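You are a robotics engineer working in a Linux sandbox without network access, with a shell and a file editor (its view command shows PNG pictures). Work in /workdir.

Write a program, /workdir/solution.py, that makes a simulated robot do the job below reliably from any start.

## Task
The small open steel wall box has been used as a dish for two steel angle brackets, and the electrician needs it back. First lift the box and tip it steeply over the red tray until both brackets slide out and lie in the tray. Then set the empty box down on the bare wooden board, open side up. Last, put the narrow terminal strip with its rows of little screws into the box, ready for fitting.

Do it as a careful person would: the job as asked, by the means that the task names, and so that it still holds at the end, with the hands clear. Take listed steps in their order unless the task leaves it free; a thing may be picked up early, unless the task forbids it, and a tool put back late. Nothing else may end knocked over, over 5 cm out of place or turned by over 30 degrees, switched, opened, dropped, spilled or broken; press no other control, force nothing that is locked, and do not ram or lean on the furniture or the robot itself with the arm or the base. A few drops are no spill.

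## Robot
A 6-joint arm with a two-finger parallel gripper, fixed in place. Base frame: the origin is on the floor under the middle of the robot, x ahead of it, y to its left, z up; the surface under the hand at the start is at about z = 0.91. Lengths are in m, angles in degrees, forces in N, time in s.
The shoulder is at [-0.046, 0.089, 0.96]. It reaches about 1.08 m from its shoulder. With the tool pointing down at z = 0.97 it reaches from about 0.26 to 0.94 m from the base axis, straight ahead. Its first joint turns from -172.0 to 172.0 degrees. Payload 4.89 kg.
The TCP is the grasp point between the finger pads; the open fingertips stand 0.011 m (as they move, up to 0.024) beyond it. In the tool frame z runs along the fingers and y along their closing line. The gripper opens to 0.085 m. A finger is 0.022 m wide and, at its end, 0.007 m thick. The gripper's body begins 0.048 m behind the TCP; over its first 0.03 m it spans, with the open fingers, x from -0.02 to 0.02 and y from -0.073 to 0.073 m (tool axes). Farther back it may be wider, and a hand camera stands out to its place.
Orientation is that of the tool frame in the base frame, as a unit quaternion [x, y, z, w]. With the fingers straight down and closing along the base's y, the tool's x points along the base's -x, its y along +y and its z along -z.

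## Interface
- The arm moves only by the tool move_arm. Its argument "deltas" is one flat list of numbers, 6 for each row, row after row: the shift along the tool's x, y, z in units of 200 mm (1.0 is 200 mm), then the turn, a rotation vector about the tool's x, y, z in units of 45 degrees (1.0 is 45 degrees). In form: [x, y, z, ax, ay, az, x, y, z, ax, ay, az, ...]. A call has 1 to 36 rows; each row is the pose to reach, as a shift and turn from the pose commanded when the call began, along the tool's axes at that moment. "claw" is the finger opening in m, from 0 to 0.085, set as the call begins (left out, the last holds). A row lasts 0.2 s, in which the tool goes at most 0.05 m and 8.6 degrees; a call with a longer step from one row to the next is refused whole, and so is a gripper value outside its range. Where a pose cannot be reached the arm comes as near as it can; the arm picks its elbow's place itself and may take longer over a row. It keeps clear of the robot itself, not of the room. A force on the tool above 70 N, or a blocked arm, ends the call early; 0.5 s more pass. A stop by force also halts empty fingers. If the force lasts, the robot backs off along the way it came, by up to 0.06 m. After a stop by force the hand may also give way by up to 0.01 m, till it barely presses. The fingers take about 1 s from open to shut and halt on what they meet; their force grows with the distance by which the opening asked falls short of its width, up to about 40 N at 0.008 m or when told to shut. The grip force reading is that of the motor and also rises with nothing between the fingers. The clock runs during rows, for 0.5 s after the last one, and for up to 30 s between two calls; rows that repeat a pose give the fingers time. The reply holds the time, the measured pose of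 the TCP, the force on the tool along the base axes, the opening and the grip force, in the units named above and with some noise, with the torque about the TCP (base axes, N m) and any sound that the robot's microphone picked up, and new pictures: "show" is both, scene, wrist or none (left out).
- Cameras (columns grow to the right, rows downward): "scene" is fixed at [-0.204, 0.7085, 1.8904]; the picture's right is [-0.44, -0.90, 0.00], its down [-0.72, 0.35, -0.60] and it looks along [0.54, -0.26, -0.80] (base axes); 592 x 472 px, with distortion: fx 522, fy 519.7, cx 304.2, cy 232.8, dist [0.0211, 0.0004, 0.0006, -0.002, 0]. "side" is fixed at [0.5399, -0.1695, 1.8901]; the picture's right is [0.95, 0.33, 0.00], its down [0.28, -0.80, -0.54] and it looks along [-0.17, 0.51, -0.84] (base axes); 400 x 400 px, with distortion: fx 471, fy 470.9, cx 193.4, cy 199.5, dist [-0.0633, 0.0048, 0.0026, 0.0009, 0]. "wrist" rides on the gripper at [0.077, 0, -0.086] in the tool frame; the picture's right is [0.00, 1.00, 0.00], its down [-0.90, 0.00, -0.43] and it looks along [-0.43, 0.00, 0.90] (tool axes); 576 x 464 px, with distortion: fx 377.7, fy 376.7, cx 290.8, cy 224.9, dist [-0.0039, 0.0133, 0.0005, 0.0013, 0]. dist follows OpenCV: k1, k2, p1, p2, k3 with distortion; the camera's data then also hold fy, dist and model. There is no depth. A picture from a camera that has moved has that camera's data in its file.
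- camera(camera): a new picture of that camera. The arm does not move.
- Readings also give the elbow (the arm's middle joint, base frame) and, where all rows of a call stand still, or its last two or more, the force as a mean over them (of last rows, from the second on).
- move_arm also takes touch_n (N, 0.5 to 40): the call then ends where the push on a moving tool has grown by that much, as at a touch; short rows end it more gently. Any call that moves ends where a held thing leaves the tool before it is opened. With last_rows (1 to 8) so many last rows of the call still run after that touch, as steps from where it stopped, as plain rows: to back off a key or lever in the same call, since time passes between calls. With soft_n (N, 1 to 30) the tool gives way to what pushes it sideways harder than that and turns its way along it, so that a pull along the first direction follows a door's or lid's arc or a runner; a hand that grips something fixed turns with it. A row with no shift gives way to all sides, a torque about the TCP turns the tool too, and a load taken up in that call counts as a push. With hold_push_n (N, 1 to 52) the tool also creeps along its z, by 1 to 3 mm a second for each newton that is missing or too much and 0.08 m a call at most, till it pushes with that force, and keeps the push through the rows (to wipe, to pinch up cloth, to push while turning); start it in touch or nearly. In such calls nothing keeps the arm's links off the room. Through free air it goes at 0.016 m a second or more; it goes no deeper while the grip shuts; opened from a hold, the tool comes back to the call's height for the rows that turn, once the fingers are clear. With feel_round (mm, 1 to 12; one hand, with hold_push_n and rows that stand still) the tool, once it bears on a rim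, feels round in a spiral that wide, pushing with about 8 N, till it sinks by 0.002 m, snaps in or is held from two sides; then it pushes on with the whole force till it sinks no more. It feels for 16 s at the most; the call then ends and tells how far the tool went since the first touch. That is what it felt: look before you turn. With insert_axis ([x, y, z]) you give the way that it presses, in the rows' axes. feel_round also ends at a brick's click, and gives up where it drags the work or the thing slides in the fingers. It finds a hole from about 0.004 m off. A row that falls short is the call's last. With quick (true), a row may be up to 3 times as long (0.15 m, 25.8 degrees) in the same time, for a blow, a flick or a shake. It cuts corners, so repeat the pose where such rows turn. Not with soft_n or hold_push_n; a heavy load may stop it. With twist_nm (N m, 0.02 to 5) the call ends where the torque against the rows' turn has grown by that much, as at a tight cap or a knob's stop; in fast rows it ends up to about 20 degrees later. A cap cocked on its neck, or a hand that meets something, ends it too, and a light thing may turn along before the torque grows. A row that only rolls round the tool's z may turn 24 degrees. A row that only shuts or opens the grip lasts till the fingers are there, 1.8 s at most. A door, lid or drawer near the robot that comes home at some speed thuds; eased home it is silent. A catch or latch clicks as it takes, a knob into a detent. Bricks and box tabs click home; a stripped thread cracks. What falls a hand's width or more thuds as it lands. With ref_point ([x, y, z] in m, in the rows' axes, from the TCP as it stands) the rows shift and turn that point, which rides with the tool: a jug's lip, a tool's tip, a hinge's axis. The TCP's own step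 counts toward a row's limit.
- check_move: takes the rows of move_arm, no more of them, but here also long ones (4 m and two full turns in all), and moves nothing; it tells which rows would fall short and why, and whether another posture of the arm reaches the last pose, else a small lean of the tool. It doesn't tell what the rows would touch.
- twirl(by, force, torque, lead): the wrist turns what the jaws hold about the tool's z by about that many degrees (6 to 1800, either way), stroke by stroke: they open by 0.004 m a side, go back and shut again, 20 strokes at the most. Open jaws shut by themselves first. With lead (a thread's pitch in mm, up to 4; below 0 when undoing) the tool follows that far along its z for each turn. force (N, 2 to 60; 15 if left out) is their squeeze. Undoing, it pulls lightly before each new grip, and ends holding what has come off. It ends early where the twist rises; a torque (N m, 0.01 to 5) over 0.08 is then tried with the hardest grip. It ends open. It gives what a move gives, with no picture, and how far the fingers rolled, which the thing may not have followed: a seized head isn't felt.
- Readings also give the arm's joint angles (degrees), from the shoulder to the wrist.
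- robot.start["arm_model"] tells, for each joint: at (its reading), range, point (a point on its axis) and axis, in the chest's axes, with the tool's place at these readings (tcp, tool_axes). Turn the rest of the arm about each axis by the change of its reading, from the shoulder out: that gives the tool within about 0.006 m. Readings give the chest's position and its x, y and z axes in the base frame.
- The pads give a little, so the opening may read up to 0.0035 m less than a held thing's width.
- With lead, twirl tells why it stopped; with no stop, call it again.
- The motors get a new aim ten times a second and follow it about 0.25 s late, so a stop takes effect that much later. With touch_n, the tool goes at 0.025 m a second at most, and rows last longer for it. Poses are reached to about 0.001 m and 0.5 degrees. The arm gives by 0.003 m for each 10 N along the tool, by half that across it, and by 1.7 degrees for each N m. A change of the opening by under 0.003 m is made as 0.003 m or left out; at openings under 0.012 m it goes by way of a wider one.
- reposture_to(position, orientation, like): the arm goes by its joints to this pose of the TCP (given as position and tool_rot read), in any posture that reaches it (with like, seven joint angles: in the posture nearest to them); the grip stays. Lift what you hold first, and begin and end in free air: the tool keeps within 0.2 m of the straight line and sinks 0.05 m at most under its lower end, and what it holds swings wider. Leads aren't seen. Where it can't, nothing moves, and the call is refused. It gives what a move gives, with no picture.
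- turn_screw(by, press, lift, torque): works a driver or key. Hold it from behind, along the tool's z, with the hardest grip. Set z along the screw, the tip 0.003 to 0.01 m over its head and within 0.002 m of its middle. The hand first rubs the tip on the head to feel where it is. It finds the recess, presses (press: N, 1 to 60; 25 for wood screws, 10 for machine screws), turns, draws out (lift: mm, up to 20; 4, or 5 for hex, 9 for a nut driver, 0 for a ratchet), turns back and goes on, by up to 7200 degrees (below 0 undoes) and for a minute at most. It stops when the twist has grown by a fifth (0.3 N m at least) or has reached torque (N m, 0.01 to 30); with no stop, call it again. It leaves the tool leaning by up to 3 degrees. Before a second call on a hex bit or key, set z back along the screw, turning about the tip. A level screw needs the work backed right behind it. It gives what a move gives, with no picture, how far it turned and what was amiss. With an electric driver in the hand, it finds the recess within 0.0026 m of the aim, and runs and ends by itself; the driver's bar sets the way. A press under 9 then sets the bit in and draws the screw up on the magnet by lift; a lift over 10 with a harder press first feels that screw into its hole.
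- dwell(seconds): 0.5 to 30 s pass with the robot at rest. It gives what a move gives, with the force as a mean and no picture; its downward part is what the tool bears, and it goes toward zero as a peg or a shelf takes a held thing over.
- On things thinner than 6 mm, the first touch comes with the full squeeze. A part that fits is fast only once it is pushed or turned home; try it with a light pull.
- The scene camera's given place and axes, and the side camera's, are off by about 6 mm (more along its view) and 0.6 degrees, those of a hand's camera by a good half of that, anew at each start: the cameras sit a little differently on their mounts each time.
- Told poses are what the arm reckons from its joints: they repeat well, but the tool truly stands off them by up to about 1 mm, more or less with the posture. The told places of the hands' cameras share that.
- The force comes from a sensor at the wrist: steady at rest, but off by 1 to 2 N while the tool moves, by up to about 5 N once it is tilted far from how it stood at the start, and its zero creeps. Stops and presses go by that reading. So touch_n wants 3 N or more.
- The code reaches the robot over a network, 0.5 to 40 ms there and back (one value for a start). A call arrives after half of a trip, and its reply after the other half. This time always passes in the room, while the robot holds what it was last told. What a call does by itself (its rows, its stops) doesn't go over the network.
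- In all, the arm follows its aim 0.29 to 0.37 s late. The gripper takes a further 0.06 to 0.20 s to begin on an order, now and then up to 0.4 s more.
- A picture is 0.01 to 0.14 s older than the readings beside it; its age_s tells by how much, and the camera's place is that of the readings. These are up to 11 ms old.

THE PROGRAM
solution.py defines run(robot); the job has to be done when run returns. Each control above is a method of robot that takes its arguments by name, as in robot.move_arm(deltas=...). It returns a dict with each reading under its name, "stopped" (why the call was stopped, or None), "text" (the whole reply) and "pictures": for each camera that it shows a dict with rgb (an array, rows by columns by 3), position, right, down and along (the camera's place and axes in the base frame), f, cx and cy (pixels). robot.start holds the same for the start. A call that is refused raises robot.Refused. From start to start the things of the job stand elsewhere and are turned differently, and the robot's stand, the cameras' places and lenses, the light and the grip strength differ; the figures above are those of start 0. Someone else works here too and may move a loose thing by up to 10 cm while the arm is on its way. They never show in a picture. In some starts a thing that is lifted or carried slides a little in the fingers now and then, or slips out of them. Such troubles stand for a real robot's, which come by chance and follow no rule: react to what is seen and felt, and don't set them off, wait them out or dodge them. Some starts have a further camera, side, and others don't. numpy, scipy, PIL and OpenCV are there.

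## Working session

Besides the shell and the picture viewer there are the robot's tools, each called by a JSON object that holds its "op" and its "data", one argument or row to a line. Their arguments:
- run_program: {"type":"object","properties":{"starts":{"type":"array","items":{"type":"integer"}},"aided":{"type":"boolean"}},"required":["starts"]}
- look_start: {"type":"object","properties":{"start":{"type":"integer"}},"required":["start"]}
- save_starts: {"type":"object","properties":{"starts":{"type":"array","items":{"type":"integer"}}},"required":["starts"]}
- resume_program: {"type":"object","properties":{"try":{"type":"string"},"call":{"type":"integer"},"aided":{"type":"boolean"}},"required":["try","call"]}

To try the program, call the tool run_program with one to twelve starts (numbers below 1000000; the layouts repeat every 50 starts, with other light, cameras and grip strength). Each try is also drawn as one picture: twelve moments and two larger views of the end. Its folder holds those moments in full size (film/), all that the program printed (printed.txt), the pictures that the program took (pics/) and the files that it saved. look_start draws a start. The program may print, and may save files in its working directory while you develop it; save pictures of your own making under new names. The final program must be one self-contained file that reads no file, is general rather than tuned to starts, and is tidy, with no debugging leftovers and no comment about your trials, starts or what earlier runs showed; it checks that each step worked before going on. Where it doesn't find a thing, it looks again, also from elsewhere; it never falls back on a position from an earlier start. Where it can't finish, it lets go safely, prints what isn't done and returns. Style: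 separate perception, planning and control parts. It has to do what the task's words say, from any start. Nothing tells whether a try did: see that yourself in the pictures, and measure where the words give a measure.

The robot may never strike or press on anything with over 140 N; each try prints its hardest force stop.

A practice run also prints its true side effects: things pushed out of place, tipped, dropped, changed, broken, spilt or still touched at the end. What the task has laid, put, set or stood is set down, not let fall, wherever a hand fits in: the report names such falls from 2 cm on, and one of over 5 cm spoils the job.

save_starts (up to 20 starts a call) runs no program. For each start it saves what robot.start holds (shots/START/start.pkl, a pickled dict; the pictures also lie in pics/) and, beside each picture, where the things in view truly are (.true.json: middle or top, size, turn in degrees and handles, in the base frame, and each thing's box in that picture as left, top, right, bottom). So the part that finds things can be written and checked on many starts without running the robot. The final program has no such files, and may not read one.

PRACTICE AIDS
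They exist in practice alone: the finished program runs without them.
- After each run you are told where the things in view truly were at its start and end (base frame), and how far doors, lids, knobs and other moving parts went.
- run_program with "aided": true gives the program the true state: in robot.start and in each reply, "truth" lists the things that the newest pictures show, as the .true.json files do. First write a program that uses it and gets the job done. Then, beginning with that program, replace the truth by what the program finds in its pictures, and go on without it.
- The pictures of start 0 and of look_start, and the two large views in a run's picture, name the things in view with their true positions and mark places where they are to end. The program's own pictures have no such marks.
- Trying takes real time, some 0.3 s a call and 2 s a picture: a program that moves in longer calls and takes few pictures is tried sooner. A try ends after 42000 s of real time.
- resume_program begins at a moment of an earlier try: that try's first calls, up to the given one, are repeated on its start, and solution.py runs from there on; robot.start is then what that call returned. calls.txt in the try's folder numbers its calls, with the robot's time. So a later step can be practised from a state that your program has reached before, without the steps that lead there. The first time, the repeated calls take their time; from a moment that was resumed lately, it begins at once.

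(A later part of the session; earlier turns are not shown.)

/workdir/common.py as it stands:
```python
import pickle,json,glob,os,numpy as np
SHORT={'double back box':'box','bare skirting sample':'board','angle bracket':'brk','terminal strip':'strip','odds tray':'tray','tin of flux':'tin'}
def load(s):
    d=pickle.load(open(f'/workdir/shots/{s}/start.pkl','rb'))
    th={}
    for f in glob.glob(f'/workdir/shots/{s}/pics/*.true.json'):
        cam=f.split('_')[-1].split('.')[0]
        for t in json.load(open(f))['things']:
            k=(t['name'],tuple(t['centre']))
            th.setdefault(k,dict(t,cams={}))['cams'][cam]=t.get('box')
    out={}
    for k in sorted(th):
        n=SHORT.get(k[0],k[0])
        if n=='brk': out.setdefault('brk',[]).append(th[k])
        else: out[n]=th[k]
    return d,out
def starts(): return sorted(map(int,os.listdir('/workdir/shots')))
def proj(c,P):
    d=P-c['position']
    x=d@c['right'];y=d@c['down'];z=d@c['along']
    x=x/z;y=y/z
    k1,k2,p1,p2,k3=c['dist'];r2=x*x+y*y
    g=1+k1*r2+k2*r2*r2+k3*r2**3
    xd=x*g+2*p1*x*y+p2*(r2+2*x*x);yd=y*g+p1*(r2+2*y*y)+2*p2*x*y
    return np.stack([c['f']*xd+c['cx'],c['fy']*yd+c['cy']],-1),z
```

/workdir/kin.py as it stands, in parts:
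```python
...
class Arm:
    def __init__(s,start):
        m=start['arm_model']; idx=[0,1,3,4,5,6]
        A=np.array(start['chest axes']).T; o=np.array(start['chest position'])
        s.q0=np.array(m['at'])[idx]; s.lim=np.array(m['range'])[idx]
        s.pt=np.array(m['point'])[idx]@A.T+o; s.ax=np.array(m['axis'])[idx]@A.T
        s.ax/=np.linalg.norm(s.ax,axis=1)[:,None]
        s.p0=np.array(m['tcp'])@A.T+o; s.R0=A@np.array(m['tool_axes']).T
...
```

View /workdir/v/a.jpg

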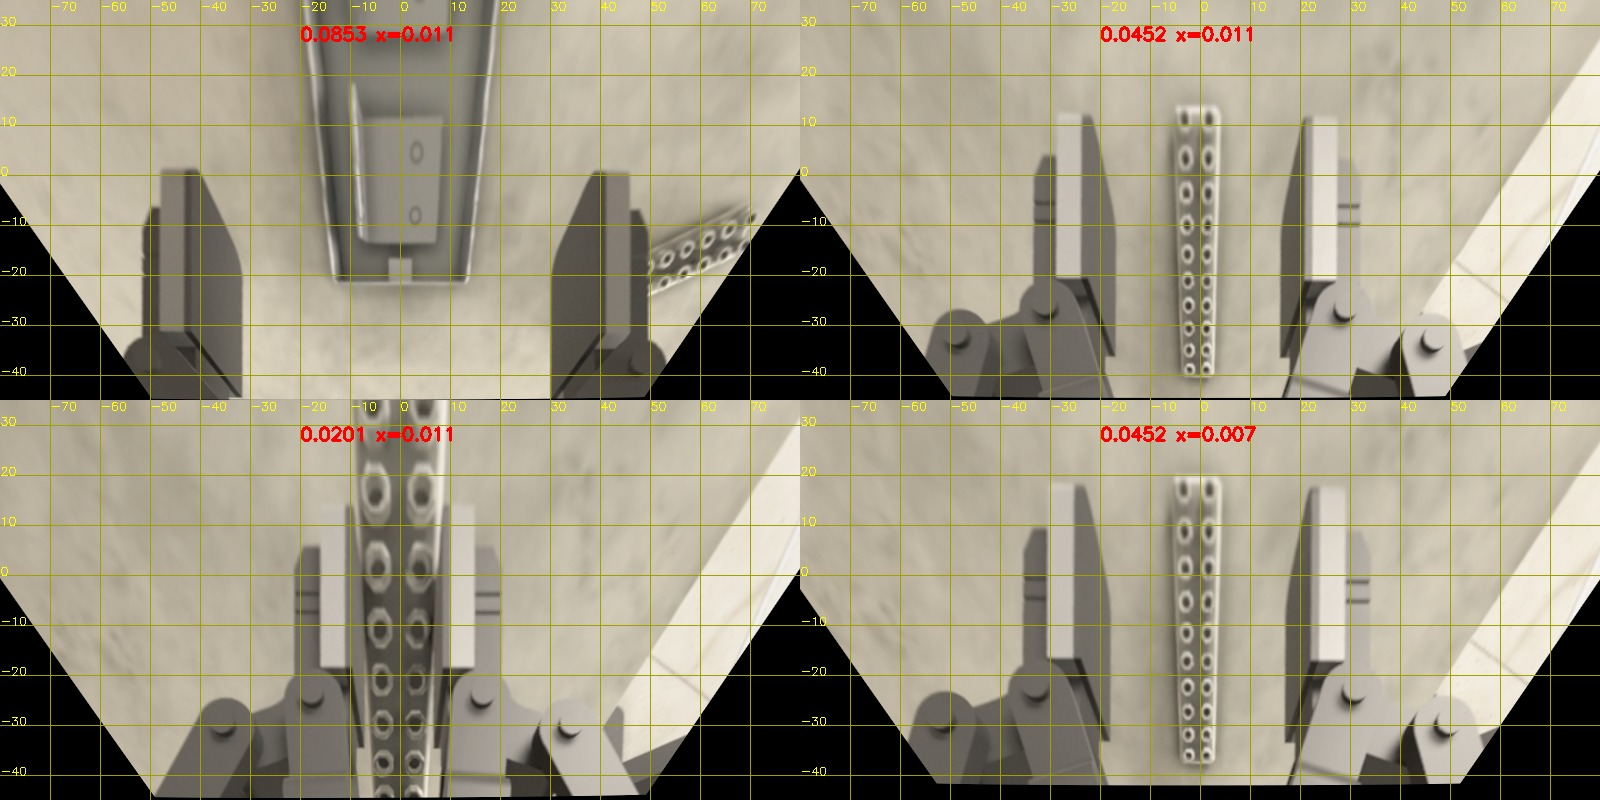

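```bash
mkdir -p /workdir/src; cd /workdir/src; cat > 1_geometry.py <<'E'
"""Tip the brackets out of the wall box into the tray, stand the box on the board and lay the strip in it.

Poses are 4 x 4 matrices in the base frame, lengths are in m and angles in degrees. A thing's frame lies in the
middle of its underside, with x along its length. The parts are geometry, perception, planning, control and the job.
"""
import itertools

import cv2
import numpy as np
from scipy.optimize import least_squares
from scipy.spatial.transform import Rotation

# ======================================================================================================================
# Geometry
# ======================================================================================================================

COUNTER = 0.91
SIZE = {
    "box": np.array([0.132, 0.072, 0.033]),
    "tray": np.array([0.260, 0.180, 0.060]),
    "board": np.array([0.160, 0.100, 0.018]),
    "strip": np.array([0.096, 0.020, 0.016]),
    "tin": np.array([0.064, 0.064, 0.045]),
    "bracket": np.array([0.040, 0.040, 0.040]),
}
FLOOR = 0.003  # thickness of the box's and the tray's bottom
WIDE_OPEN = 0.085
X, Y, Z = 0, 1, 2


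def turn(axis, angle):
    """Turn about a coordinate axis; angle may be an array."""
    angle = np.radians(angle)
    pose = np.tile(np.eye(4), np.shape(angle) + (1, 1))
    i, j = (axis + 1) % 3, (axis + 2) % 3
    pose[..., i, i] = pose[..., j, j] = np.cos(angle)
    pose[..., j, i] = np.sin(angle)
    pose[..., i, j] = -np.sin(angle)
    return pose


def shift(x=0.0, y=0.0, z=0.0):
    """Translation; the arguments may be arrays."""
    offset = np.stack(np.broadcast_arrays(x, y, z), -1)
    pose = np.tile(np.eye(4), offset.shape[:-1] + (1, 1))
    pose[..., :3, 3] = offset
    return pose


def standing(x, y, z, yaw):
    return shift(x, y, z) @ turn(Z, yaw)


def leaning(lean):
    """Hand that points down and leans toward x, with its camera in front."""
    return turn(Y, -lean) @ turn(X, 180.0)


def inverse(pose):
    return np.linalg.inv(pose)


def apply(pose, points):
    """Points (n, 3) carried by one pose or many: (..., n, 3)."""
    return points @ np.swapaxes(pose[..., :3, :3], -1, -2) + pose[..., None, :3, 3]


def yaw_of(pose):
    return np.degrees(np.arctan2(pose[..., 1, 0], pose[..., 0, 0]))


def tilt_of(pose):
    return np.degrees(np.arccos(np.clip(pose[..., 2, 2], -1, 1)))


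def bearing(point):
    return np.degrees(np.arctan2(point[..., 1], point[..., 0]))


def wrap(angle, period=360.0):
    return (angle + period / 2) % period - period / 2


def apart(a, b):
    """Distance and angle between poses."""
    trace = np.sum(a[..., :3, :3] * b[..., :3, :3], (-1, -2))
    return np.linalg.norm(a[..., :3, 3] - b[..., :3, 3], axis=-1), np.degrees(np.arccos(np.clip((trace - 1) / 2, -1, 1)))


def grid(*axes):
    """All combinations of the given values, as one flat array for each axis."""
    return [a.ravel().astype(float) for a in np.meshgrid(*axes, indexing="ij")]


def rectangle(length, width, height=0.0):
    """Corners of a centred rectangle, anticlockwise."""
    return np.array([(i * length / 2, j * width / 2, height) for i, j in ((1, -1), (1, 1), (-1, 1), (-1, -1))])


def corners(name):
    length, width, height = SIZE[name]
    return np.vstack([rectangle(length, width), rectangle(length, width, height)])


def along_ring(ring, step):
    """Evenly spaced points round a closed polygon."""
    sides = zip(ring, np.roll(ring, -1, 0))
    return np.vstack([np.linspace(a, b, int(np.linalg.norm(b - a) / step) + 1, endpoint=False) for a, b in sides])


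def lies_within(inner, outer, name, margin=0.0):
    """Whether the origin of pose inner is over the footprint of the named thing at pose outer."""
    offset = (inverse(outer) @ inner)[..., :2, 3]
    return np.all(np.abs(offset) <= SIZE[name][:2] / 2 - margin, -1)


def fingertip(opening):
    """How far the fingertips stand beyond the TCP."""
    return 0.024 - 0.013 * (opening / WIDE_OPEN) ** 2


def hand_balls(opening):
    """The gripper and its camera as rows of (x, y, z, radius) in the tool frame."""
    pad, tip = opening / 2, fingertip(opening)
    finger = [(x, pad + 0.0035, tip - z, 0.0037) for x in (-0.0078, 0, 0.0078) for z in np.arange(0.003, 0.036, 0.006)]
    finger += [(0, pad + 0.006, tip - z, 0.0065) for z in np.arange(0.014, 0.044, 0.007)]
    finger += [(x, pad + y, tip - 0.048, 0.0075) for x in (-0.006, 0.006) for y in (0.004, 0.015, 0.026)]
    finger += [(0, pad / 2 + 0.038, -0.058, 0.015), (0, 0.05, -0.08, 0.016), (0, 0.022, -0.072, 0.023)]
    body = [(0, 0, -0.072, 0.023), (0.082, 0, -0.097, 0.024), (0.05, 0, -0.11, 0.012)]
    body += [(0, 0, -z, 0.042) for z in (0.105, 0.135, 0.165, 0.195)]
    return np.vstack([finger, np.array(finger) * (1, -1, 1, 1), body])


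class Arm:
    """Kinematics of the arm, elbow up.

    A posture is (swivel, reach, rise, pitch, swing, roll): the first joint, the first wrist joint's place in the
    arm's plane, the pitch of the link behind it and the last two joints. Straight lines between postures stay in reach.
    """

    FLANGE = np.array([[-1.0, 0, 0, 0], [0, 0, 1, 0], [0, 1, 0, 0], [0, 0, 0, 1]])

    def __init__(self, start):
        model = start["arm_model"]
        used = [i for i, (low, high) in enumerate(model["range"]) if high > low]
        point, axis = np.array(model["point"])[used], np.array(model["axis"])[used]
        self.base = np.array(start["chest position"]) + point[0]
        self.upper = np.linalg.norm(np.cross(point[2] - point[1], axis[1]))
        self.fore = np.linalg.norm(np.cross(point[3] - point[2], axis[1]))
        self.side = (point[4] - point[0]) @ axis[1]
        self.knee = abs((point[5] - point[4]) @ axis[4])
        self.hand = abs((model["tcp"] - point[4]) @ axis[5])
        self.limits = np.array(model["range"])[used] + np.outer([3, 3, 3, 3, 3, 1], [1, -1])
        self.limits[0] = -112, 85  # keeps the arm in front of its own stand
        self.limits[2, 0] = 9  # short of the stretched elbow
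        self.limits[4] = 20, 160  # away from the stretched wrist

    def posture(self, pose):
        wrist = pose[..., :3, 3] - self.hand * pose[..., :3, 2] - self.base
        out = np.sqrt(np.maximum(np.sum(wrist[..., :2] ** 2, -1) - self.side ** 2, 1e-9))
        swivel = bearing(wrist) - np.degrees(np.arctan2(self.side, out))
        local = turn(Z, -swivel) @ pose
        swing = np.degrees(np.arccos(np.clip(local[..., 1, 2], -1, 1)))
        pitch = np.arctan2(-local[..., 0, 2], -local[..., 2, 2])
        rest = turn(X, swing) @ turn(Y, -np.degrees(pitch)) @ local @ self.FLANGE
        roll = np.degrees(np.arctan2(rest[..., 0, 2], rest[..., 0, 0]))
        reach, rise = out - self.knee * np.cos(pitch), wrist[..., 2] + self.knee * np.sin(pitch)
        return np.stack([swivel, reach, rise, np.degrees(pitch), swing, roll], -1)

    def _frames(self, posture):
        swivel, reach, rise, pitch, swing, roll = np.moveaxis(posture, -1, 0)
        plane = standing(*self.base, swivel)
        wrist = plane @ shift(reach, self.side, rise) @ turn(Y, pitch)
        tool = wrist @ shift(self.knee) @ turn(X, -swing) @ turn(Y, roll) @ self.FLANGE @ shift(z=self.hand)
        return plane, wrist, tool

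    def pose(self, posture):
        return self._frames(posture)[2]

    def joints(self, posture):
        swivel, reach, rise, pitch, swing, roll = np.moveaxis(posture, -1, 0)
        cosine = (reach ** 2 + rise ** 2 - self.upper ** 2 - self.fore ** 2) / (2 * self.upper * self.fore)
        elbow = np.arccos(np.clip(cosine, -1, 1))
        shoulder = np.arctan2(reach, rise) - np.arctan2(self.fore * np.sin(elbow), self.upper + self.fore * np.cos(elbow))
        shoulder, elbow = np.degrees(shoulder), np.degrees(elbow)
        return np.stack([swivel, shoulder, elbow, shoulder + elbow - pitch, swing, roll], -1)

    def reaches(self, pose):
        joints = self.joints(self.posture(pose))
        return np.all((joints >= self.limits[:, 0]) & (joints <= self.limits[:, 1]), -1)

    def eased(self, pose):
        """The pose, rolled by the few degrees that keep the last joint off its stop."""
        posture = self.posture(pose)
        posture[..., 5] = np.clip(posture[..., 5], self.limits[5, 0] + 0.2, self.limits[5, 1] - 0.2)
        return self.pose(posture)

    def link_balls(self, pose):
        """Centres (..., n, 3) and radii of balls that cover the links between shoulder and gripper."""
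        posture = self.posture(pose)
        plane, wrist, _ = self._frames(posture)
        joints = self.joints(posture)
        upper = plane @ turn(Y, joints[..., 1])
        fore = upper @ shift(z=self.upper) @ turn(Y, joints[..., 2])
        parts = [
            (upper, np.linspace((0, self.side, 0.6 * self.upper), (0, self.side, self.upper), 4), 0.055),
            (fore, np.linspace((0, 0.02, 0), (0, self.side + 0.015, 0), 4), 0.062),
            (fore, np.linspace((0, 0.007, 0.05), (0, 0.007, self.fore), 9), 0.046),
            (wrist, np.linspace((0, -self.side - 0.01, 0), (0, 0, 0), 5), 0.046),
            (wrist, np.linspace((-0.012, 0, 0), (self.knee + 0.012, 0, 0), 4), 0.046),
        ]
        centres = np.concatenate([apply(frame, points) for frame, points, _ in parts], -2)
        return centres, np.concatenate([np.full(len(points), radius) for _, points, radius in parts])


class Failure(Exception):
    """A step that could not be done."""


E
cat > 3_planning.py <<'E'
# ======================================================================================================================
# Planning
# ======================================================================================================================

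LINK_MARGIN = 0.006  # kept round the arm's links on top of any clearance asked for
CEILING = 1.39  # underside of the wall cupboards, which begin this far from the base:
CEILING_FROM = 0.55
HOVER = 0.05  # height above a grasp or a release at which the last look is taken


class Load:
    """A thing in the hand, with its pose in the tool frame."""

    def __init__(self, name, pose):
        self.name, self.pose = name, pose

    def balls(self):
        length, width, height = SIZE[self.name]
        radius = 0.003
        rings = [rectangle(length - 2 * radius, width - 2 * radius, z) for z in (radius, height - radius)]
        points = apply(self.pose, np.vstack([along_ring(ring, 0.016) for ring in rings]))
        return np.column_stack([points, np.full(len(points), radius + 0.001)])


class Room:
    """Obstacles: the counter, the cupboards over it, the wall behind it and the things as blocks."""

    def __init__(self, things, base, without=(), full_box=False):
        self.blocks = []
        for name, pose in things.items():
            if name in without:
                continue
            if name in ("tray", "box"):
                self._add_open(name, pose, 0.012 if name == "tray" else 0.002)
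            else:
                self._add(pose, SIZE[name.split()[0]])
        if full_box and "box" not in without:
            self._add(things["box"], (0.1, 0.04, 0.044))
        # The wall may stand right behind the hindmost thing, turned either way.
        behind = bearing(things["board"][:3, 3] - base) + np.arange(-30, 31, 7.5)
        self.normals = turn(Z, behind)[:, :3, 0]
        spread = np.vstack([apply(pose, corners(name.split()[0])) for name, pose in things.items()])
        self.wall = np.max(spread @ self.normals.T, 0)

    def _add(self, pose, size):
        self.blocks.append((inverse(pose @ shift(z=size[2] / 2)), np.array(size) / 2))

    def _add_open(self, name, pose, wall):
        length, width, height = SIZE[name]
        self._add(pose, (length, width, FLOOR))
        for side in (-1, 1):
            self._add(pose @ shift(x=side * (length - wall) / 2), (wall, width, height))
            self._add(pose @ shift(y=side * (width - wall) / 2), (length, wall, height))

    def gap(self, centres, radii, counter=True, wall=True):
        """Least distance from each set of balls (..., n, 3) to an obstacle."""
        gap = np.maximum(CEILING - centres[..., 2], CEILING_FROM - np.linalg.norm(centres[..., :2], axis=-1))
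        if counter:
            gap = np.minimum(gap, centres[..., 2] - COUNTER)
        if wall:
            gap = np.minimum(gap, np.min(self.wall - centres @ self.normals.T, -1))
        for to_block, half in self.blocks:
            out = np.abs(centres @ to_block[:3, :3].T + to_block[:3, 3]) - half
            gap = np.minimum(gap, np.linalg.norm(np.maximum(out, 0), axis=-1) + np.minimum(out.max(-1), 0))
        return np.min(gap - radii, -1)


def shortfall(gap, wanted):
    """Cost of having less clearance than wanted; infinite where there is none."""
    return np.where(gap > 0, (np.maximum(wanted - gap, 0) / wanted) ** 2, np.inf)


def ranked(cost):
    """Indices of the feasible candidates, cheapest first."""
    return [i for i in np.argsort(cost, kind="stable") if np.isfinite(cost[i])]


class Planner:
    """Chooses poses and paths that are in reach and clear of the things, whose poses it is given in a dict."""

    def __init__(self, arm, things):
        self.arm, self.things = arm, things
        self.box_full = True

    def room(self, without=(), **elsewhere):
        return Room({**self.things, **elsewhere}, self.arm.base, without, self.box_full)

    def clearance(self, poses, room, opening, load=None, near_counter=False):
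        """Clearance of arm, hand and load at each tool pose; minus infinity out of reach."""
        flat = poses.reshape(-1, 4, 4)
        gap = np.full(len(flat), -np.inf)
        balls = hand_balls(opening) if load is None else np.vstack([hand_balls(opening), load.balls()])
        reachable = np.flatnonzero(self.arm.reaches(flat))
        for part in np.array_split(reachable, len(reachable) // 500 + 1):
            links, radii = self.arm.link_balls(flat[part])
            of_hand = room.gap(apply(flat[part], balls[:, :3]), balls[:, 3], counter=not near_counter)
            gap[part] = np.minimum(of_hand, room.gap(links, radii + LINK_MARGIN))
        return gap.reshape(poses.shape[:-2])

    def drawn_back(self, pose, rise):
        """The pose raised, and drawn toward the base as far as is needed to stay in reach."""
        flat = pose.reshape(-1, 4, 4)
        inward = self.arm.base[:2] - flat[:, :2, 3]
        inward /= np.linalg.norm(inward, axis=-1, keepdims=True)
        back = np.arange(0, 0.15, 0.004)[:, None]
        tries = shift(back * inward[:, 0], back * inward[:, 1], rise) @ flat
        side = np.sign(self.arm.posture(flat)[:, 5])
        posture = self.arm.posture(tries)
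        over = (np.sign(posture[..., 5]) != side) & (np.abs(posture[..., 5]) > 150)
        posture[..., 5] = np.clip(posture[..., 5] + 360 * side * over, *(self.arm.limits[5] + (0.2, -0.2)))
        tries = self.arm.pose(posture)
        return tries[np.argmax(self.arm.reaches(tries), 0), np.arange(len(flat))].reshape(pose.shape)

    def descent(self, poses):
        """For each pose, some poses on the way down to it."""
        return np.stack([self.drawn_back(poses, rise) for rise in (HOVER, 0.03, 0.015)] + [poses], 1)

    def between(self, start, goal, count=24):
        """Poses on the straight line between the two poses' postures."""
        return self.arm.pose(np.linspace(self.arm.posture(start), self.arm.posture(goal), count))

    def routes(self, start, goal, opening, load):
        """Paths from start to goal, the lowest clear one first."""
        room = self.room(without=[load.name] if load else [])
        first, last = self.clearance(np.array([start, goal]), room, opening, load)
        wanted = np.minimum(0.015, np.minimum(first + np.linspace(0, 0.1, 48), last + np.linspace(0.1, 0, 48)) - 0.002)
        found = []
        for rise in (0.0, 0.025, 0.05, 0.08, 0.12, 0.16):
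            if rise:
                top = max(start[2, 3], goal[2, 3]) + rise - 0.025
                a, b = (self.drawn_back(pose, top - pose[2, 3]) for pose in (start, goal))
                path = np.vstack([self.between(start, a, 8), self.between(a, b, 32), self.between(b, goal, 8)])
            else:
                path = self.between(start, goal, 48)
            gap = self.clearance(path, room, opening, load)
            spare = np.min((gap - wanted)[1:])
            if spare >= 0 or np.min(gap[1:]) > 0.003:
                found.append((min(spare, 0.0), path))
        return [path for _, path in sorted(found, key=lambda item: -item[0])]

    # ---- the box

    def box_grasps(self, box, leans):
        """Grasps across the box's width as (pose, opening), best first. A leaning hand leaves the box's mouth free."""
        end, lean, back, depth = grid((0, 180), leans, (0.04, 0.03, 0.02, 0.01), (0.027, 0.022, 0.017))
        dip = fingertip(SIZE["box"][1]) * np.cos(np.radians(lean)) + 0.011 * np.sin(np.radians(lean))
        height = SIZE["box"][2] - depth + dip
        poses = self.arm.eased(box @ turn(Z, end) @ shift(-back, 0, height) @ leaning(lean))
        room = self.room(without=["box"], box=box)
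        gap = self.clearance(self.descent(poses), room, WIDE_OPEN).min(1)
        cost = 2 * shortfall(gap - 0.001, 0.008) + np.abs(lean - leans[0]) / 20
        cost += np.abs(back - 0.03) * 20 + (0.027 - depth) * 80
        return [poses[i] for i in ranked(cost)]

    def parking(self, load, was):
        """Tool pose that stands the held box near where it was, at a place that leaves room for a leaning grasp."""
        x, y, yaw = grid(np.arange(-0.15, 0.151, 0.015), np.arange(-0.15, 0.151, 0.015), (-15, 0, 15))
        centre = was[:3, 3]
        spots = standing(centre[0] + x, centre[1] + y, COUNTER, bearing(centre - self.arm.base) + yaw)
        spread = np.vstack([apply(pose, corners(name.split()[0])) for name, pose in {**self.things, "box": was}.items()])
        hull = cv2.convexHull(spread[:, :2].astype(np.float32))
        on_counter = np.array([cv2.pointPolygonTest(hull, tuple(map(float, s[:2, 3])), True) > 0.03 for s in spots])
        room = self.room(without=["box"])
        regrasp = self.arm.eased(spots @ shift(-0.03, 0, 0.025) @ leaning(45.0))
        gap = self.clearance(regrasp, room, WIDE_OPEN, near_counter=True)
        poses = spots @ inverse(load.pose)
        gap = np.minimum(gap, self.clearance(poses, room, WIDE_OPEN, load, near_counter=True))
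        cost = np.where(on_counter, 3 * shortfall(gap, 0.015) + 10 * np.hypot(x, y) + np.abs(yaw) / 100, np.inf)
        return [poses[i] for i in ranked(cost)]

    def pours(self, load, side, tilt):
        """Paths that roll the level box over the tray till its far end hangs down, then tip it on, best first.

        Each is a pair of pose arrays: the roll and the tip. side is the sign of the last joint's angle.
        """
        tray = self.things["tray"]
        hand = inverse(load.pose)
        lean = np.degrees(np.arctan2(hand[0, 2], -hand[2, 2]))
        rolled, tipped = np.linspace(0, 1, 13), np.linspace(0, 1, 9)
        roll = np.concatenate([rolled, np.ones(9)])
        sunk = np.concatenate([np.zeros(13), np.minimum(1, 3 * tipped)])
        leans = np.concatenate([lean + (92 - 2 * lean) * rolled, 92 - lean + (tilt - 92) * np.maximum(0, 1.5 * tipped - 0.5)])
        options = grid(np.arange(-45, 46, 7.5), (0.04, 0.025, 0.01, -0.01, -0.03), (0.046, 0.056, 0.068, 0.085))
        veer, ahead, height = (a[:, None] for a in options)
        heading = bearing(tray[:3, 3] - self.arm.base) + veer
        poses = turn(Z, heading) @ leaning(leans) @ turn(Z, -side * 180 * roll)
        box = poses @ load.pose
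        length, _, depth = SIZE["box"]
        spout = np.outer(np.sin(roll * np.pi / 2), (length / 2, 0, depth))
        spout = np.einsum("cnij,nj->cni", box[..., :3, :3], spout) + box[..., :3, 3]
        lowest = apply(box, corners("box"))[..., 2].min(-1)
        above = np.maximum(height, SIZE["tray"][2] + 0.018)
        forward = ahead - 0.04 * (1 - sunk) * np.where(ahead < 0.04, 1, 0.5)
        poses[..., 0, 3] = tray[0, 3] + forward * np.cos(np.radians(heading)) - spout[..., 0]
        poses[..., 1, 3] = tray[1, 3] + forward * np.sin(np.radians(heading)) - spout[..., 1]
        poses[..., 2, 3] = tray[2, 3] + above + (height - above) * sunk - lowest
        gap = self.clearance(poses, self.room(without=["box"]), SIZE["box"][1], load).min(1)
        last_joint = self.arm.posture(poses)[..., 5]
        steady = (np.abs(np.diff(last_joint, axis=1)).max(1) < 45) & (last_joint[:, 0] * side > 0)
        veer, ahead, height = options
        # The brackets run out toward the hand: there has to be tray on that side of the spout.
        direction = np.abs(turn(Z, heading[:, 0] - yaw_of(tray))[:, :2, 0]) + 1e-6
        run = ahead + np.min((SIZE["tray"][:2] / 2 - 0.008) / direction, 1)
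        cost = 3 * shortfall(gap - 0.002, 0.012) + 4 * shortfall(run - 0.06, 0.08) + 25 * height + np.abs(veer) / 200
        return [(poses[i, :13], poses[i, 12:]) for i in ranked(np.where(steady, cost, np.inf))]

    def box_places(self, load):
        """Tool poses that stand the box squarely on the board where the strip can still be laid in, best first."""
        board = self.things["board"]
        outward = bearing(board[:3, 3] - self.arm.base)
        square = wrap(yaw_of(board) - outward, 180)
        veers = np.concatenate([np.arange(-90, 91, 4), [square, square - 180 * np.sign(square)]])
        veer, near = grid(veers, np.arange(0, 0.031, 0.003))
        centre = board @ shift(z=SIZE["board"][2])
        inward = -near * np.array([np.cos(np.radians(outward)), np.sin(np.radians(outward))])[:, None]
        spots = standing(centre[0, 3] + inward[0], centre[1, 3] + inward[1], centre[2, 3], outward + veer)
        poses = spots @ inverse(load.pose)
        room = self.room(without=["box", "board"])
        gap = self.clearance(self.descent(poses), room, WIDE_OPEN, load).min(1)
        half = SIZE["box"][:2] / 2
        sole = np.column_stack([*grid(np.linspace(-half[0], half[0], 23), np.linspace(-half[1], half[1], 13)), np.zeros(299)])
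        over = np.abs(apply(inverse(centre) @ spots, sole)[..., :2]) - SIZE["board"][:2] / 2 + 0.004
        overhang = np.mean(np.clip(over.max(-1) / 0.006, 0, 1), -1)
        lay = spots[:, None] @ shift(-0.016, 0, FLOOR + 0.027) @ leaning(np.array([25.0, 35.0, 45.0, 50.0]))
        lay_gap = self.clearance(lay, room, 0.03).max(1)
        cost = 0.5 * shortfall(gap - 0.001, 0.007) + shortfall(lay_gap, 0.008) + 4 * overhang + 15 * near
        cost += np.abs(veer) / 600 + np.abs(wrap(veer - square, 180)) / 300
        return [poses[i] for i in ranked(cost)]

    # ---- the strip

    def strip_places(self, load):
        """Tool poses that lay the held strip along the middle of the box's floor, best first, and their costs."""
        end, askew, near = grid((0, 180), (0, -3, 3, -6, 6, -10, 10), (0, 0.004, 0.008))
        poses = self.things["box"] @ turn(Z, end) @ standing(-near, 0, FLOOR, askew) @ inverse(load.pose)
        room = self.room(without=["strip"])
        room.blocks = [block for block in room.blocks if block[1][2] > FLOOR / 2]
        gap = self.clearance(self.descent(poses), room, SIZE["strip"][1] + 0.007).min(1)
        cost = shortfall(gap, 0.008) + np.abs(askew) / 10 + 60 * near
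        return [(poses[i], cost[i]) for i in ranked(cost)]

    def strip_grasps(self, strip):
        """Grasps across the strip with which it can also be laid in the box, as (pose, opening), best first."""
        room = self.room(without=["strip"])
        room.blocks = [block for block in room.blocks if block[1][2] > FLOOR / 2]
        found = []
        for lean, ahead in itertools.product((25.0, 35.0, 45.0, 50.0, 10.0), (0, -0.01, 0.01, -0.02, 0.02, -0.03, 0.03)):
            tip, sine, cosine = fingertip(SIZE["strip"][1]), np.sin(np.radians(lean)), np.cos(np.radians(lean))
            hold = shift(ahead - tip * sine + 0.011 * cosine, 0, 0.0025 + tip * cosine + 0.011 * sine) @ leaning(lean)
            places = self.strip_places(Load("strip", inverse(hold)))
            if not places:
                continue
            poses = self.arm.eased(strip @ turn(Z, np.array([0.0, 180.0])) @ hold)
            for opening in (0.044, 0.036, 0.03):
                gap = self.clearance(self.descent(poses), room, opening, near_counter=True).min(1)
                spin = np.abs(self.arm.posture(poses)[:, 5] - self.arm.posture(places[0][0])[5])
                cost = places[0][1] + 2 * shortfall(gap, 0.01) + spin / 900 + abs(lean - 30) / 100
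                cost += (ahead / 0.025) ** 2 + (0.044 - opening) * 40
                found += [(cost[i], poses[i], opening) for i in ranked(cost)]
        return [item[1:] for item in sorted(found, key=lambda item: item[0])]


E
cat > ../tplan.py <<'E'
import time,sys
from common import load,starts
for f in ('1_geometry','3_planning'): exec(open(f'src/{f}.py').read())
np.set_printoptions(precision=3,suppress=True,linewidth=200)
def things(t): return {n:standing(*t[n]['centre'][:2],COUNTER,t[n]['yaw']) for n in ('box','tray','board','strip','tin') if n in t}
def held(name,thing,tool):
    H=inverse(tool)@thing
    if H[2,0]<0 or (abs(H[2,0])<.3 and H[0,0]<0): H=H@turn(Z,180.)
    p=np.degrees(np.arctan2(-H[2,0],H[0,0]))
    return Load(name,shift(H[0,3],0,H[2,3])@turn(Y,p)@turn(X,180.))
if __name__=='__main__':
  for s in (eval(sys.argv[1]) if len(sys.argv)>1 else starts()):
    d,t=load(s);arm=Arm(d);T=things(t);P=Planner(arm,T);t0=time.time();o=f'{s:2d} '
    g=P.box_grasps(T['box'],(45.,))
    if not g:
        g=P.box_grasps(T['box'],(25.,15.,5.)); o+=f'SHIFT {len(g)} '
        pk=P.parking(held('box',T['box'],g[0]),T['box']); nb=pk[0]@held('box',T['box'],g[0]).pose; o+=f'{(inverse(T["box"])@nb)[:2,3]} '; T['box']=nb
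        g=P.box_grasps(T['box'],(45.,))
    g=g[0]; L=held('box',T['box'],g); o+=f'g{inverse(L.pose)[[0,2],3]} gap{P.clearance(g,P.room(["box"]),.085,near_counter=True)*1000:.0f} '
    side=np.sign(arm.posture(g)[5]); pr=P.pours(L,side,118)
    if pr:
        a,b=pr[0]; B=b[-1]@L.pose; lip=(B@[.066,0,.033,1])[:3]-T['tray'][:3,3]
        o+=f'| pour{side:+.0f} ahead{np.hypot(*lip[:2])*np.sign(lip[:2]@b[-1][:2,2]):.3f} h{lip[2]:.3f} tilt{tilt_of(B):.0f} gap{P.clearance(np.vstack([a,b]),P.room(["box"]),.072,L).min()*1000:.0f} rt{len(P.routes(P.drawn_back(g,.08),a[0],.072,L))} '
    else: o+='| NOPOUR '
    P.box_full=False
    pl=P.box_places(L)
    if pl:
        B=pl[0]@L.pose; r=inverse(T['board'])@B; o+=f'| place {r[:2,3]} yaw{wrap(yaw_of(r),180):.0f} elb{arm.joints(arm.posture(pl[0]))[2]:.0f} '; T['box']=B
        sg=P.strip_grasps(T['strip'])
        if sg:
            L2=held('strip',T['strip'],sg[0][0]); sp=P.strip_places(L2)
            o+=f'| strip lean{tilt_of(sg[0][0]@turn(X,180.)):.0f} x{inverse(L2.pose)[0,3]:.3f} op{sg[0][1]} '
            if sp: r=inverse(B)@sp[0][0]@L2.pose; o+=f'{r[:2,3]} {wrap(yaw_of(r),180):.0f} c{sp[0][1]:.2f} elb{arm.joints(arm.posture(sp[0][0]))[2]:.0f}'
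            else: o+='NOLAY'
        else: o+='| NOSTRIP'
    else: o+='| NOPLACE'
    print(o,f'{time.time()-t0:.1f}s')
E
cd ..; python3 tplan.py
```

```text
 0 g[-0.03   0.024] gap66 | pour+1 ahead0.040 h0.056 tilt118 gap14 rt6 | place [-0. -0.] yaw0 elb101 | strip lean35 x-0.004 op0.044 [-0.  0.] 0 c0.03 elb90 1.7s
 1 g[-0.03   0.024] gap9 | pour-1 ahead0.010 h0.056 tilt118 gap13 rt6 | place [ 0.002 -0.012] yaw-20 elb71 | strip lean35 x-0.004 op0.044 [0. 0.] 0 c0.03 elb64 1.8s
 2 g[-0.03   0.024] gap65 | pour+1 ahead0.025 h0.046 tilt118 gap15 rt6 | place [0. 0.] yaw0 elb69 | strip lean35 x-0.004 op0.044 [0. 0.] 0 c0.03 elb56 1.5s
 3 g[-0.03   0.024] gap65 | pour+1 ahead0.010 h0.056 tilt118 gap12 rt6 | place [-0.002  0.021] yaw-35 elb11 | strip lean45 x-0.019 op0.044 [0. 0.] -3 c0.69 elb12 1.2s
 4 g[-0.03   0.024] gap64 | pour+1 ahead0.010 h0.056 tilt118 gap13 rt6 | place [ 0. -0.] yaw-0 elb40 | strip lean35 x-0.014 op0.044 [0. 0.] 0 c0.03 elb17 1.3s
 5 g[-0.03   0.024] gap58 | pour+1 ahead0.040 h0.056 tilt118 gap13 rt4 | place [ 0.004 -0.011] yaw-20 elb64 | strip lean35 x-0.004 op0.044 [-0.  0.] 0 c0.03 elb54 1.6s
 6 g[-0.02   0.024] gap77 | pour+1 ahead0.025 h0.046 tilt118 gap13 rt0 | place [ 0. -0.] yaw6 elb66 | strip lean35 x-0.004 op0.044 [-0. -0.] 0 c0.03 elb54 1.5s
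 7 g[-0.03   0.024] gap64 | pour+1 ahead0.025 h0.056 tilt118 gap11 rt6 | place [0. 0.] yaw0 elb64 | strip lean35 x-0.004 op0.044 [0. 0.] 0 c0.03 elb47 1.4s
 8 g[-0.03   0.024] gap35 | pour+1 ahead0.040 h0.056 tilt118 gap13 rt6 | place [0.002 0.012] yaw21 elb77 | strip lean35 x-0.004 op0.044 [0. 0.] 0 c0.03 elb71 1.9s
 9 g[-0.03   0.024] gap6 | pour+1 ahead-0.010 h0.056 tilt118 gap14 rt6 | place [0.002 0.006] yaw33 elb19 | strip lean45 x-0.019 op0.044 [0. 0.] 0 c0.32 elb10 1.2s
10 g[-0.03   0.024] gap65 | pour+1 ahead0.010 h0.056 tilt118 gap14 rt6 | place [0. 0.] yaw0 elb34 | strip lean45 x-0.009 op0.044 [0. 0.] 0 c0.32 elb23 1.3s
11 g[-0.03   0.024] gap36 | pour+1 ahead0.025 h0.056 tilt118 gap11 rt6 | place [-0.  0.] yaw0 elb97 | strip lean35 x-0.004 op0.044 [0. 0.] 0 c0.03 elb86 1.6s
12 g[-0.03   0.024] gap39 | pour+1 ahead0.025 h0.056 tilt118 gap11 rt5 | place [0. 0.] yaw0 elb36 | strip lean35 x-0.014 op0.044 [-0.  0.] 0 c0.03 elb10 1.3s
13 SHIFT 39 [ 0.011 -0.011] g[-0.03   0.024] gap15 | pour+1 ahead0.040 h0.056 tilt118 gap13 rt6 | place [-0.  0.] yaw-9 elb19 | strip lean45 x-0.019 op0.044 [-0.004 -0.   ] 0 c0.56 elb12 1.4s
14 g[-0.03   0.024] gap20 | pour-1 ahead0.010 h0.056 tilt118 gap13 rt6 | place [0. 0.] yaw10 elb87 | strip lean35 x-0.004 op0.044 [0. 0.] 0 c0.03 elb74 1.5s
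15 g[-0.03   0.024] gap25 | pour+1 ahead0.025 h0.046 tilt118 gap11 rt6 | place [0. 0.] yaw0 elb40 | strip lean35 x-0.014 op0.044 [0. 0.] 0 c0.03 elb18 1.3s
16 g[-0.03   0.024] gap46 | pour+1 ahead0.025 h0.046 tilt118 gap12 rt6 | place [ 0.001 -0.018] yaw-35 elb13 | strip lean50 x-0.011 op0.044 [-0.  0.] 0 c0.80 elb9 1.2s
17 g[-0.03   0.024] gap64 | pour-1 ahead0.040 h0.056 tilt118 gap13 rt6 | place [0. 0.] yaw0 elb69 | strip lean35 x-0.004 op0.044 [0. 0.] 0 c0.03 elb59 1.6s
18 g[-0.03   0.024] gap16 | pour-1 ahead0.010 h0.056 tilt118 gap13 rt0 | place [0. 0.] yaw0 elb100 | strip lean35 x-0.004 op0.044 [-0. -0.] 0 c0.03 elb89 1.8s
19 g[-0.03   0.024] gap54 | pour-1 ahead0.025 h0.046 tilt118 gap15 rt6 | place [0. 0.] yaw0 elb58 | strip lean35 x-0.004 op0.044 [-0.  0.] 0 c0.03 elb39 1.4s
20 g[-0.03   0.024] gap33 | pour-1 ahead0.010 h0.056 tilt118 gap13 rt6 | place [-0.007 -0.013] yaw18 elb82 | strip lean35 x-0.004 op0.044 [0. 0.] 0 c0.03 elb74 1.7s
21 g[-0.03   0.024] gap65 | pour+1 ahead0.025 h0.056 tilt118 gap11 rt4 | place [-0.  0.] yaw0 elb48 | strip lean35 x-0.004 op0.044 [0. 0.] 0 c0.03 elb31 1.4s
22 g[-0.03   0.024] gap64 | pour+1 ahead0.025 h0.046 tilt118 gap10 rt6 | place [-0.001 -0.021] yaw33 elb19 | strip lean45 x-0.019 op0.044 [-0.  0.] 0 c0.32 elb13 1.4s
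23 g[-0.03   0.024] gap10 | pour-1 ahead0.010 h0.056 tilt118 gap14 rt6 | place [0. 0.] yaw-6 elb53 | strip lean35 x-0.004 op0.044 [-0.  0.] 0 c0.03 elb34 1.4s
24 g[-0.03   0.024] gap29 | pour+1 ahead0.025 h0.046 tilt118 gap11 rt6 | place [0. 0.] yaw0 elb29 | strip lean25 x0.000 op0.044 [ 0. -0.] 0 c0.04 elb24 1.7s
25 g[-0.03   0.024] gap62 | pour+1 ahead0.025 h0.056 tilt118 gap11 rt6 | place [-0.  0.] yaw0 elb27 | strip lean45 x-0.009 op0.044 [-0.  0.] 0 c0.32 elb16 1.3s
26 g[-0.03   0.024] gap65 | pour+1 ahead0.040 h0.056 tilt118 gap13 rt6 | place [ 0.001 -0.018] yaw-32 elb11 | strip lean50 x-0.011 op0.044 [0. 0.] 0 c0.80 elb9 1.3s
27 g[-0.03   0.024] gap32 | pour-1 ahead0.010 h0.056 tilt118 gap13 rt6 | place [0. 0.] yaw-5 elb61 | strip lean35 x-0.004 op0.044 [0. 0.] 0 c0.03 elb44 1.5s
28 g[-0.03   0.024] gap60 | pour+1 ahead0.010 h0.056 tilt118 gap13 rt6 | place [-0.004  0.011] yaw-21 elb87 | strip lean35 x-0.004 op0.044 [0. 0.] 0 c0.03 elb79 2.0s
29 g[-0.03   0.024] gap61 | pour+1 ahead0.010 h0.056 tilt118 gap13 rt6 | place [0. 0.] yaw2 elb89 | strip lean35 x-0.004 op0.044 [0. 0.] 0 c0.03 elb77 1.7s
30 g[-0.03   0.024] gap68 | pour+1 ahead0.010 h0.056 tilt118 gap13 rt6 | place [-0.001  0.012] yaw-20 elb50 | strip lean35 x-0.004 op0.044 [-0.  0.] 0 c0.03 elb43 1.7s
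31 g[-0.03   0.024] gap26 | pour-1 ahead0.025 h0.046 tilt118 gap13 rt6 | place [ 0. -0.] yaw11 elb72 | strip lean35 x-0.004 op0.044 [-0. -0.] 0 c0.03 elb57 1.5s
32 g[-0.03   0.024] gap40 | pour-1 ahead0.010 h0.056 tilt118 gap13 rt0 | place [ 0.004 -0.005] yaw-12 elb56 | strip lean35 x-0.004 op0.044 [0. 0.] 0 c0.03 elb42 1.6s
33 g[-0.03   0.024] gap31 | pour+1 ahead0.040 h0.056 tilt118 gap13 rt6 | place [ 0.004 -0.011] yaw-18 elb38 | strip lean35 x-0.004 op0.044 [0. 0.] 0 c0.03 elb19 1.5s
34 g[-0.03   0.024] gap34 | pour+1 ahead0.010 h0.056 tilt118 gap13 rt6 | place [ 0.003 -0.015] yaw-25 elb16 | strip lean45 x-0.009 op0.044 [0. 0.] -3 c0.69 elb12 1.4s
35 g[-0.03   0.024] gap64 | pour+1 ahead0.040 h0.056 tilt118 gap14 rt6 | place [0. 0.] yaw-0 elb56 | strip lean35 x-0.004 op0.044 [0. 0.] 0 c0.03 elb36 1.5s
36 g[-0.03   0.024] gap29 | pour-1 ahead0.040 h0.056 tilt118 gap13 rt6 | place [ 0.    -0.012] yaw21 elb57 | strip lean35 x-0.004 op0.044 [0. 0.] 0 c0.03 elb52 1.9s
37 g[-0.03   0.024] gap64 | pour+1 ahead0.025 h0.056 tilt118 gap11 rt4 | place [ 0.004 -0.024] yaw-31 elb12 | strip lean45 x-0.019 op0.044 [-0.  0.] -3 c0.69 elb13 1.5s
38 g[-0.03   0.024] gap64 | pour-1 ahead0.010 h0.056 tilt118 gap12 rt6 | place [-0.001 -0.003] yaw13 elb12 | strip lean45 x-0.009 op0.044 [ 0. -0.] 3 c0.68 elb15 1.5s
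39 g[-0.03   0.024] gap24 | pour+1 ahead0.025 h0.046 tilt118 gap17 rt6 | place [ 0.004 -0.011] yaw-20 elb53 | strip lean35 x-0.004 op0.044 [-0. -0.] 0 c0.03 elb41 1.7s
```

```bash
cd /workdir; ls runs/003_start8/pics | sed 's/^[0-9]*_//' | sort | uniq -c; df -h . | tail -1; du -sh runs/003_start8
cat > src/4_control.py <<'E'
# ======================================================================================================================
# Control
# ======================================================================================================================


class Dropped(Failure):
    """The held thing has left the fingers."""


class Blocked(Failure):
    """A move did not get to its end."""


class Hand:
    """Moves the tool along paths of poses and works the gripper."""

    MAX_ROWS = 36

    def __init__(self, robot):
        self.robot = robot
        self.reply = robot.start
        self.aim = self.pose  # the commanded pose, from which a call's rows count
        self.load = None

    @property
    def pose(self):
        pose = shift(*self.reply["position"])
        pose[:3, :3] = Rotation.from_quat(self.reply["tool_rot"]).as_matrix()
        return pose

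    @property
    def opening(self):
        return self.reply["opening"]

    def holds(self, name):
        return abs(self.opening - SIZE[name][1]) < 0.005

    def _deltas(self, poses):
        local = inverse(self.aim) @ poses
        turns = Rotation.from_matrix(local[:, :3, :3]).as_rotvec(degrees=True)
        return np.column_stack([local[:, :3, 3] / 0.2, turns / 45]).ravel().tolist()

    def _rows(self, path, step, angle):
        """The path from the commanded pose on, cut into even rows."""
        path = np.vstack([self.aim[None], path])
        length, turned = apart(path[:-1], path[1:])
        way = np.concatenate([[0], np.cumsum(np.maximum(length / step, turned / angle) + 1e-6)])
        at = np.interp(np.linspace(0, way[-1], int(np.ceil(way[-1])) + 1)[1:], way, np.arange(len(path)))
        index = np.minimum(at.astype(int), len(path) - 2)
        share = (at - index)[:, None]
        a, b = path[index], path[index + 1]
        start = Rotation.from_matrix(a[:, :3, :3])
        swing = (start.inv() * Rotation.from_matrix(b[:, :3, :3])).as_rotvec()
        rows = shift(*(a[:, :3, 3] + share * (b - a)[:, :3, 3]).T)
        rows[:, :3, :3] = (start * Rotation.from_rotvec(share * swing)).as_matrix()
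        return rows

    def can_follow(self, path):
        """Asks the robot whether it gets along the path without meeting its limits or itself."""
        rows = self._rows(path, 0.04, 12.0)
        rows = rows[np.unique(np.linspace(0, len(rows) - 1, self.MAX_ROWS).round().astype(int))]
        try:
            return "fall short" not in self.robot.check_move(deltas=self._deltas(rows))["text"]
        except self.robot.Refused:
            return True

    def _call(self, rows, **options):
        """One call of move_arm; tells whether it got to its last row."""
        self.reply = self.robot.move_arm(deltas=self._deltas(rows), **options)
        distance, angle = apart(self.pose, rows[-1])
        arrived = not self.reply["stopped"] and distance < 0.004 and angle < 2
        if arrived:
            self.aim = rows[-1]
        elif "changed by as much" in (self.reply["stopped"] or ""):
            self.aim = shift(*(self.pose - rows[-1])[:3, 3]) @ rows[np.argmin(apart(rows, self.pose)[0])]
            self.aim[:3, 3] = self.pose[:3, 3]
        else:
            self.aim = self.pose
        if self.load and not self.holds(self.load.name):
            name, self.load = self.load.name, None
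            raise Dropped(f"the {name} slipped out of the fingers")
        return arrived

    def follow(self, path, step=0.03, angle=6.0):
        """Goes along a path through free air."""
        rows = self._rows(np.reshape(path, (-1, 4, 4)), step, angle)
        for part in np.array_split(rows, -(-len(rows) // self.MAX_ROWS)):
            if not self._call(part):
                raise Blocked(f"the arm stopped short: {self.reply['stopped'] or 'out of reach'}")

    def feel(self, path, step=0.004, force=4.0):
        """Goes slowly along a short path; tells whether it ended at a touch."""
        rows = self._rows(np.reshape(path, (-1, 4, 4)), step, 2.0)
        for part in np.array_split(rows, -(-len(rows) // self.MAX_ROWS)):
            if not self._call(part, touch_n=force):
                return True
        return False

    def grip(self, opening):
        """Sets the fingers and waits till they are there."""
        rows = 3 + int(abs(self.opening - opening) / 0.017)
        self._call(np.array([self.aim] * rows), claw=float(opening))

    def picture(self, camera):
        """A new picture, or None where there is no such camera."""
        if camera not in self.robot.start["pictures"]:
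            return None
        return self.robot.camera(camera=camera)["pictures"][camera]


E
cat > aidjob.py <<'E'
import json
class Logged:
    def __init__(s,r): s.r=r; s.start=r.start; s.Refused=r.Refused; s.n=0; s.tag=''; s.log=[]; s.truth=r.start.get('truth'); s.note('start',r.start,{})
    def note(s,name,rep,kw):
        extra={k:v for k,v in rep.items() if k not in s.start and not k.startswith(('joints allow','stopped in','every row','mean force','stops so'))}
        if rep.get('pictures') and 'truth' in rep: s.truth=rep['truth']
        if name in('move_arm','dwell') or extra:
            print(f"#{s.n} {s.tag} {name} t={rep.get('clock')} p={rep.get('position')} op={rep.get('opening')} F={rep.get('force')}",{k:v for k,v in kw.items() if k!='deltas'} or '',(rep['stopped'] or '')[:110],extra or '')
        s.log.append(dict(n=s.n,tag=s.tag,name=name,rep={k:v for k,v in rep.items() if k!='pictures'},cams=list(rep.get('pictures') or {})))
        json.dump(s.log,open('log.json','w'))
    def __getattr__(s,name):
        def f(**kw):
            rep=getattr(s.r,name)(**kw); s.n+=1; s.note(name,rep,kw); return rep
        return f
NAMES={'double back box':'box','bare skirting sample':'board','terminal strip':'strip','odds tray':'tray','tin of flux':'tin'}
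def held(name,thing,tool):
    H=inverse(tool)@thing
    if H[2,0]+H[0,0]<0: H=H@turn(Z,180.)
    p=np.degrees(np.arctan2(-H[2,0],H[0,0]))
    return Load(name,shift(H[0,3],0,H[2,3])@turn(Y,p)@turn(X,180.))
def run(robot):
    np.set_printoptions(precision=3,suppress=True,linewidth=200)
    R=Logged(robot); arm=Arm(robot.start); H=Hand(R); T={}; P=Planner(arm,T); seen={}
    def upd():
        for t in R.truth:
            if t['name'] in NAMES:
                n=NAMES[t['name']]; new=standing(*t['centre'][:2],t['foot_top_z'][0],t['yaw'])
                if H.load and H.load.name==n: print('   held',n,(inverse(H.pose)@[*t['centre'],1])[:3],t['tilt']); continue
                if n in T and (apart(T[n],new)[0]>.004 or apart(T[n],new)[1]>3): print('   MOVED',n,T[n][:3,3],round(yaw_of(T[n])),'->',t['centre'],t['yaw'],t['tilt'])
                T[n]=new
    def look(tag,*cams):
        R.tag=tag
        for c in cams or ('wrist',): H.picture(c); upd()
    def go(goal):
        for path in P.routes(H.aim,goal,H.opening,H.load):
            if H.can_follow(path): return H.follow(path)
        raise Failure('no route')
    upd()
    H.follow(shift(z=1.13-H.aim[2,3])@H.aim)
    look('low')
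    def pick(name,plan):
        for k in range(4):
            was=T[name].copy(); g,op=plan()
            if k==0:
                go(P.drawn_back(g,.13)); look(name+'_far')
                if apart(was,T[name])[0]>.004: continue
            if abs(op-H.opening)>.003: H.grip(op)
            go(P.drawn_back(g,HOVER)); look(name+'_near')
            if apart(was,T[name])[0]>.004: continue
            if H.feel(P.descent(g[None])[0]): print('TOUCHED'); H.follow(P.drawn_back(g,HOVER)); continue
            H.grip(0); look(name+'_closed')
            if not H.holds(name): H.grip(op); H.follow(P.drawn_back(g,HOVER)); continue
            H.load=held(name,T[name],g); H.follow(P.drawn_back(g,.08),step=.02); look(name+'_lifted'); return
        raise Failure('no pick')
    def put(pose,op):
        name=H.load.name
        go(P.drawn_back(pose,HOVER)); look(name+'_over','wrist','scene')
        H.follow(P.descent(pose[None])[0][:3],step=.012)
        t=H.feel(shift(z=-.006)@pose,step=.002); print('touch',t,(H.pose-pose)[:3,3])
        T[name]=H.pose@H.load.pose; T[name]=standing(*T[name][:3,3],yaw_of(T[name])); H.load=None; H.grip(op)
        H.follow(P.descent(pose[None])[0][2::-1],step=.015); H.follow(P.drawn_back(pose,.12)); look(name+'_put')
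    try:
        for n in ('board','tray','strip'):
            c=T[n][:3,3]; az=bearing(c-arm.base)+15*np.sign(arm.posture(T['box']@leaning(45.))[5])*-1
            v=P.drawn_back(standing(c[0],c[1],1.0,az)@shift(-.06)@leaning(42.),.12)
            go(v); look('see_'+n)
        if not P.box_grasps(T['box'],(45.,)):
            was=T['box']; pick('box',lambda:(P.box_grasps(T['box'],(25.,15.,5.))[0],.085)); put(P.parking(H.load,was)[0],.085)
        pick('box',lambda:(P.box_grasps(T['box'],(45.,))[0],.085))
        side=np.sign(arm.posture(H.aim)[5]); a,b=P.pours(H.load,side,118)[0]
        go(a[0]); look('over_tray','wrist','scene','side'); a,b=P.pours(H.load,side,118)[0]; go(a[0])
        H.follow(a,step=.02); look('rolled'); H.follow(b,step=.008,angle=2.); R.dwell(seconds=.7); look('tipped','wrist','scene')
        lip=(H.pose@H.load.pose@[.066,0,.033,1])[:3]; fr=inverse(standing(*lip,bearing(H.pose[:3,2])))
        print('BRK',side,[(np.round((fr@[*t['centre'],1])[:3],3).tolist(),t['tilt']) for t in R.truth if 'brack' in t['name']])
        H.follow(np.vstack([b[::-1],a[::-1]]),step=.02); look('level','wrist','scene'); P.box_full=False
        p=P.box_places(H.load)[0]; go(P.drawn_back(shift(z=.0)@p@shift(y=-.1),.12)); look('beside_board'); 
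        put(P.box_places(H.load)[0],.085)
        pick('strip',lambda:P.strip_grasps(T['strip'])[0])
        go(P.drawn_back(P.strip_places(H.load)[0][0],.12)); look('over_box')
        put(P.strip_places(H.load)[0][0],.027)
        c=T['tray'][:3,3]; H.grip(.085); go(P.drawn_back(standing(c[0],c[1],1.0,bearing(c-arm.base)-15*np.sign(arm.posture(H.aim)[5]))@shift(-.06)@leaning(42.),.12)); look('end','wrist','scene','side')
    except (Failure,IndexError) as e:
        print('FAILED',repr(e)); R.dwell(seconds=1); look('failed','wrist','scene','side'); print([(t['name'],t['centre'],t['yaw'],t['tilt']) for t in R.truth])
E
python3 - <<'E'
exec(open('tplan.py').read().split("if __name__")[0])
d,t=load(6);arm=Arm(d);T=things(t);P=Planner(arm,T)
g=P.box_grasps(T['box'],(45.,))[0];L=held('box',T['box'],g);a,b=P.pours(L,1,118)[0];s=P.drawn_back(g,.08)
print(arm.posture(g),arm.posture(s),arm.posture(a[0]),P.clearance(P.between(s,a[0]),P.room(['box']),.072,L))
E
```

```text
     31 scene.json
     31 scene.png
      1 side.json
      1 side.png
     31 wrist.json
     31 wrist.png
/dev/vda        252G  1.6G   80G   2% /
71M	runs/003_start8
[-44.733   0.775   0.216  45.     89.812   0.188] [-45.005   0.755   0.296  45.     90.004  -0.004] [-25.681   0.392   0.157 -41.78   71.484 160.434] [ 0.074  0.059  0.04   0.024  0.009 -0.004 -0.015 -0.024 -0.03  -0.034 -0.036 -0.036 -0.035 -0.034 -0.03  -0.025 -0.018 -0.009 -0.008 -0.008 -0.005  0.001  0.009  0.017]
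```

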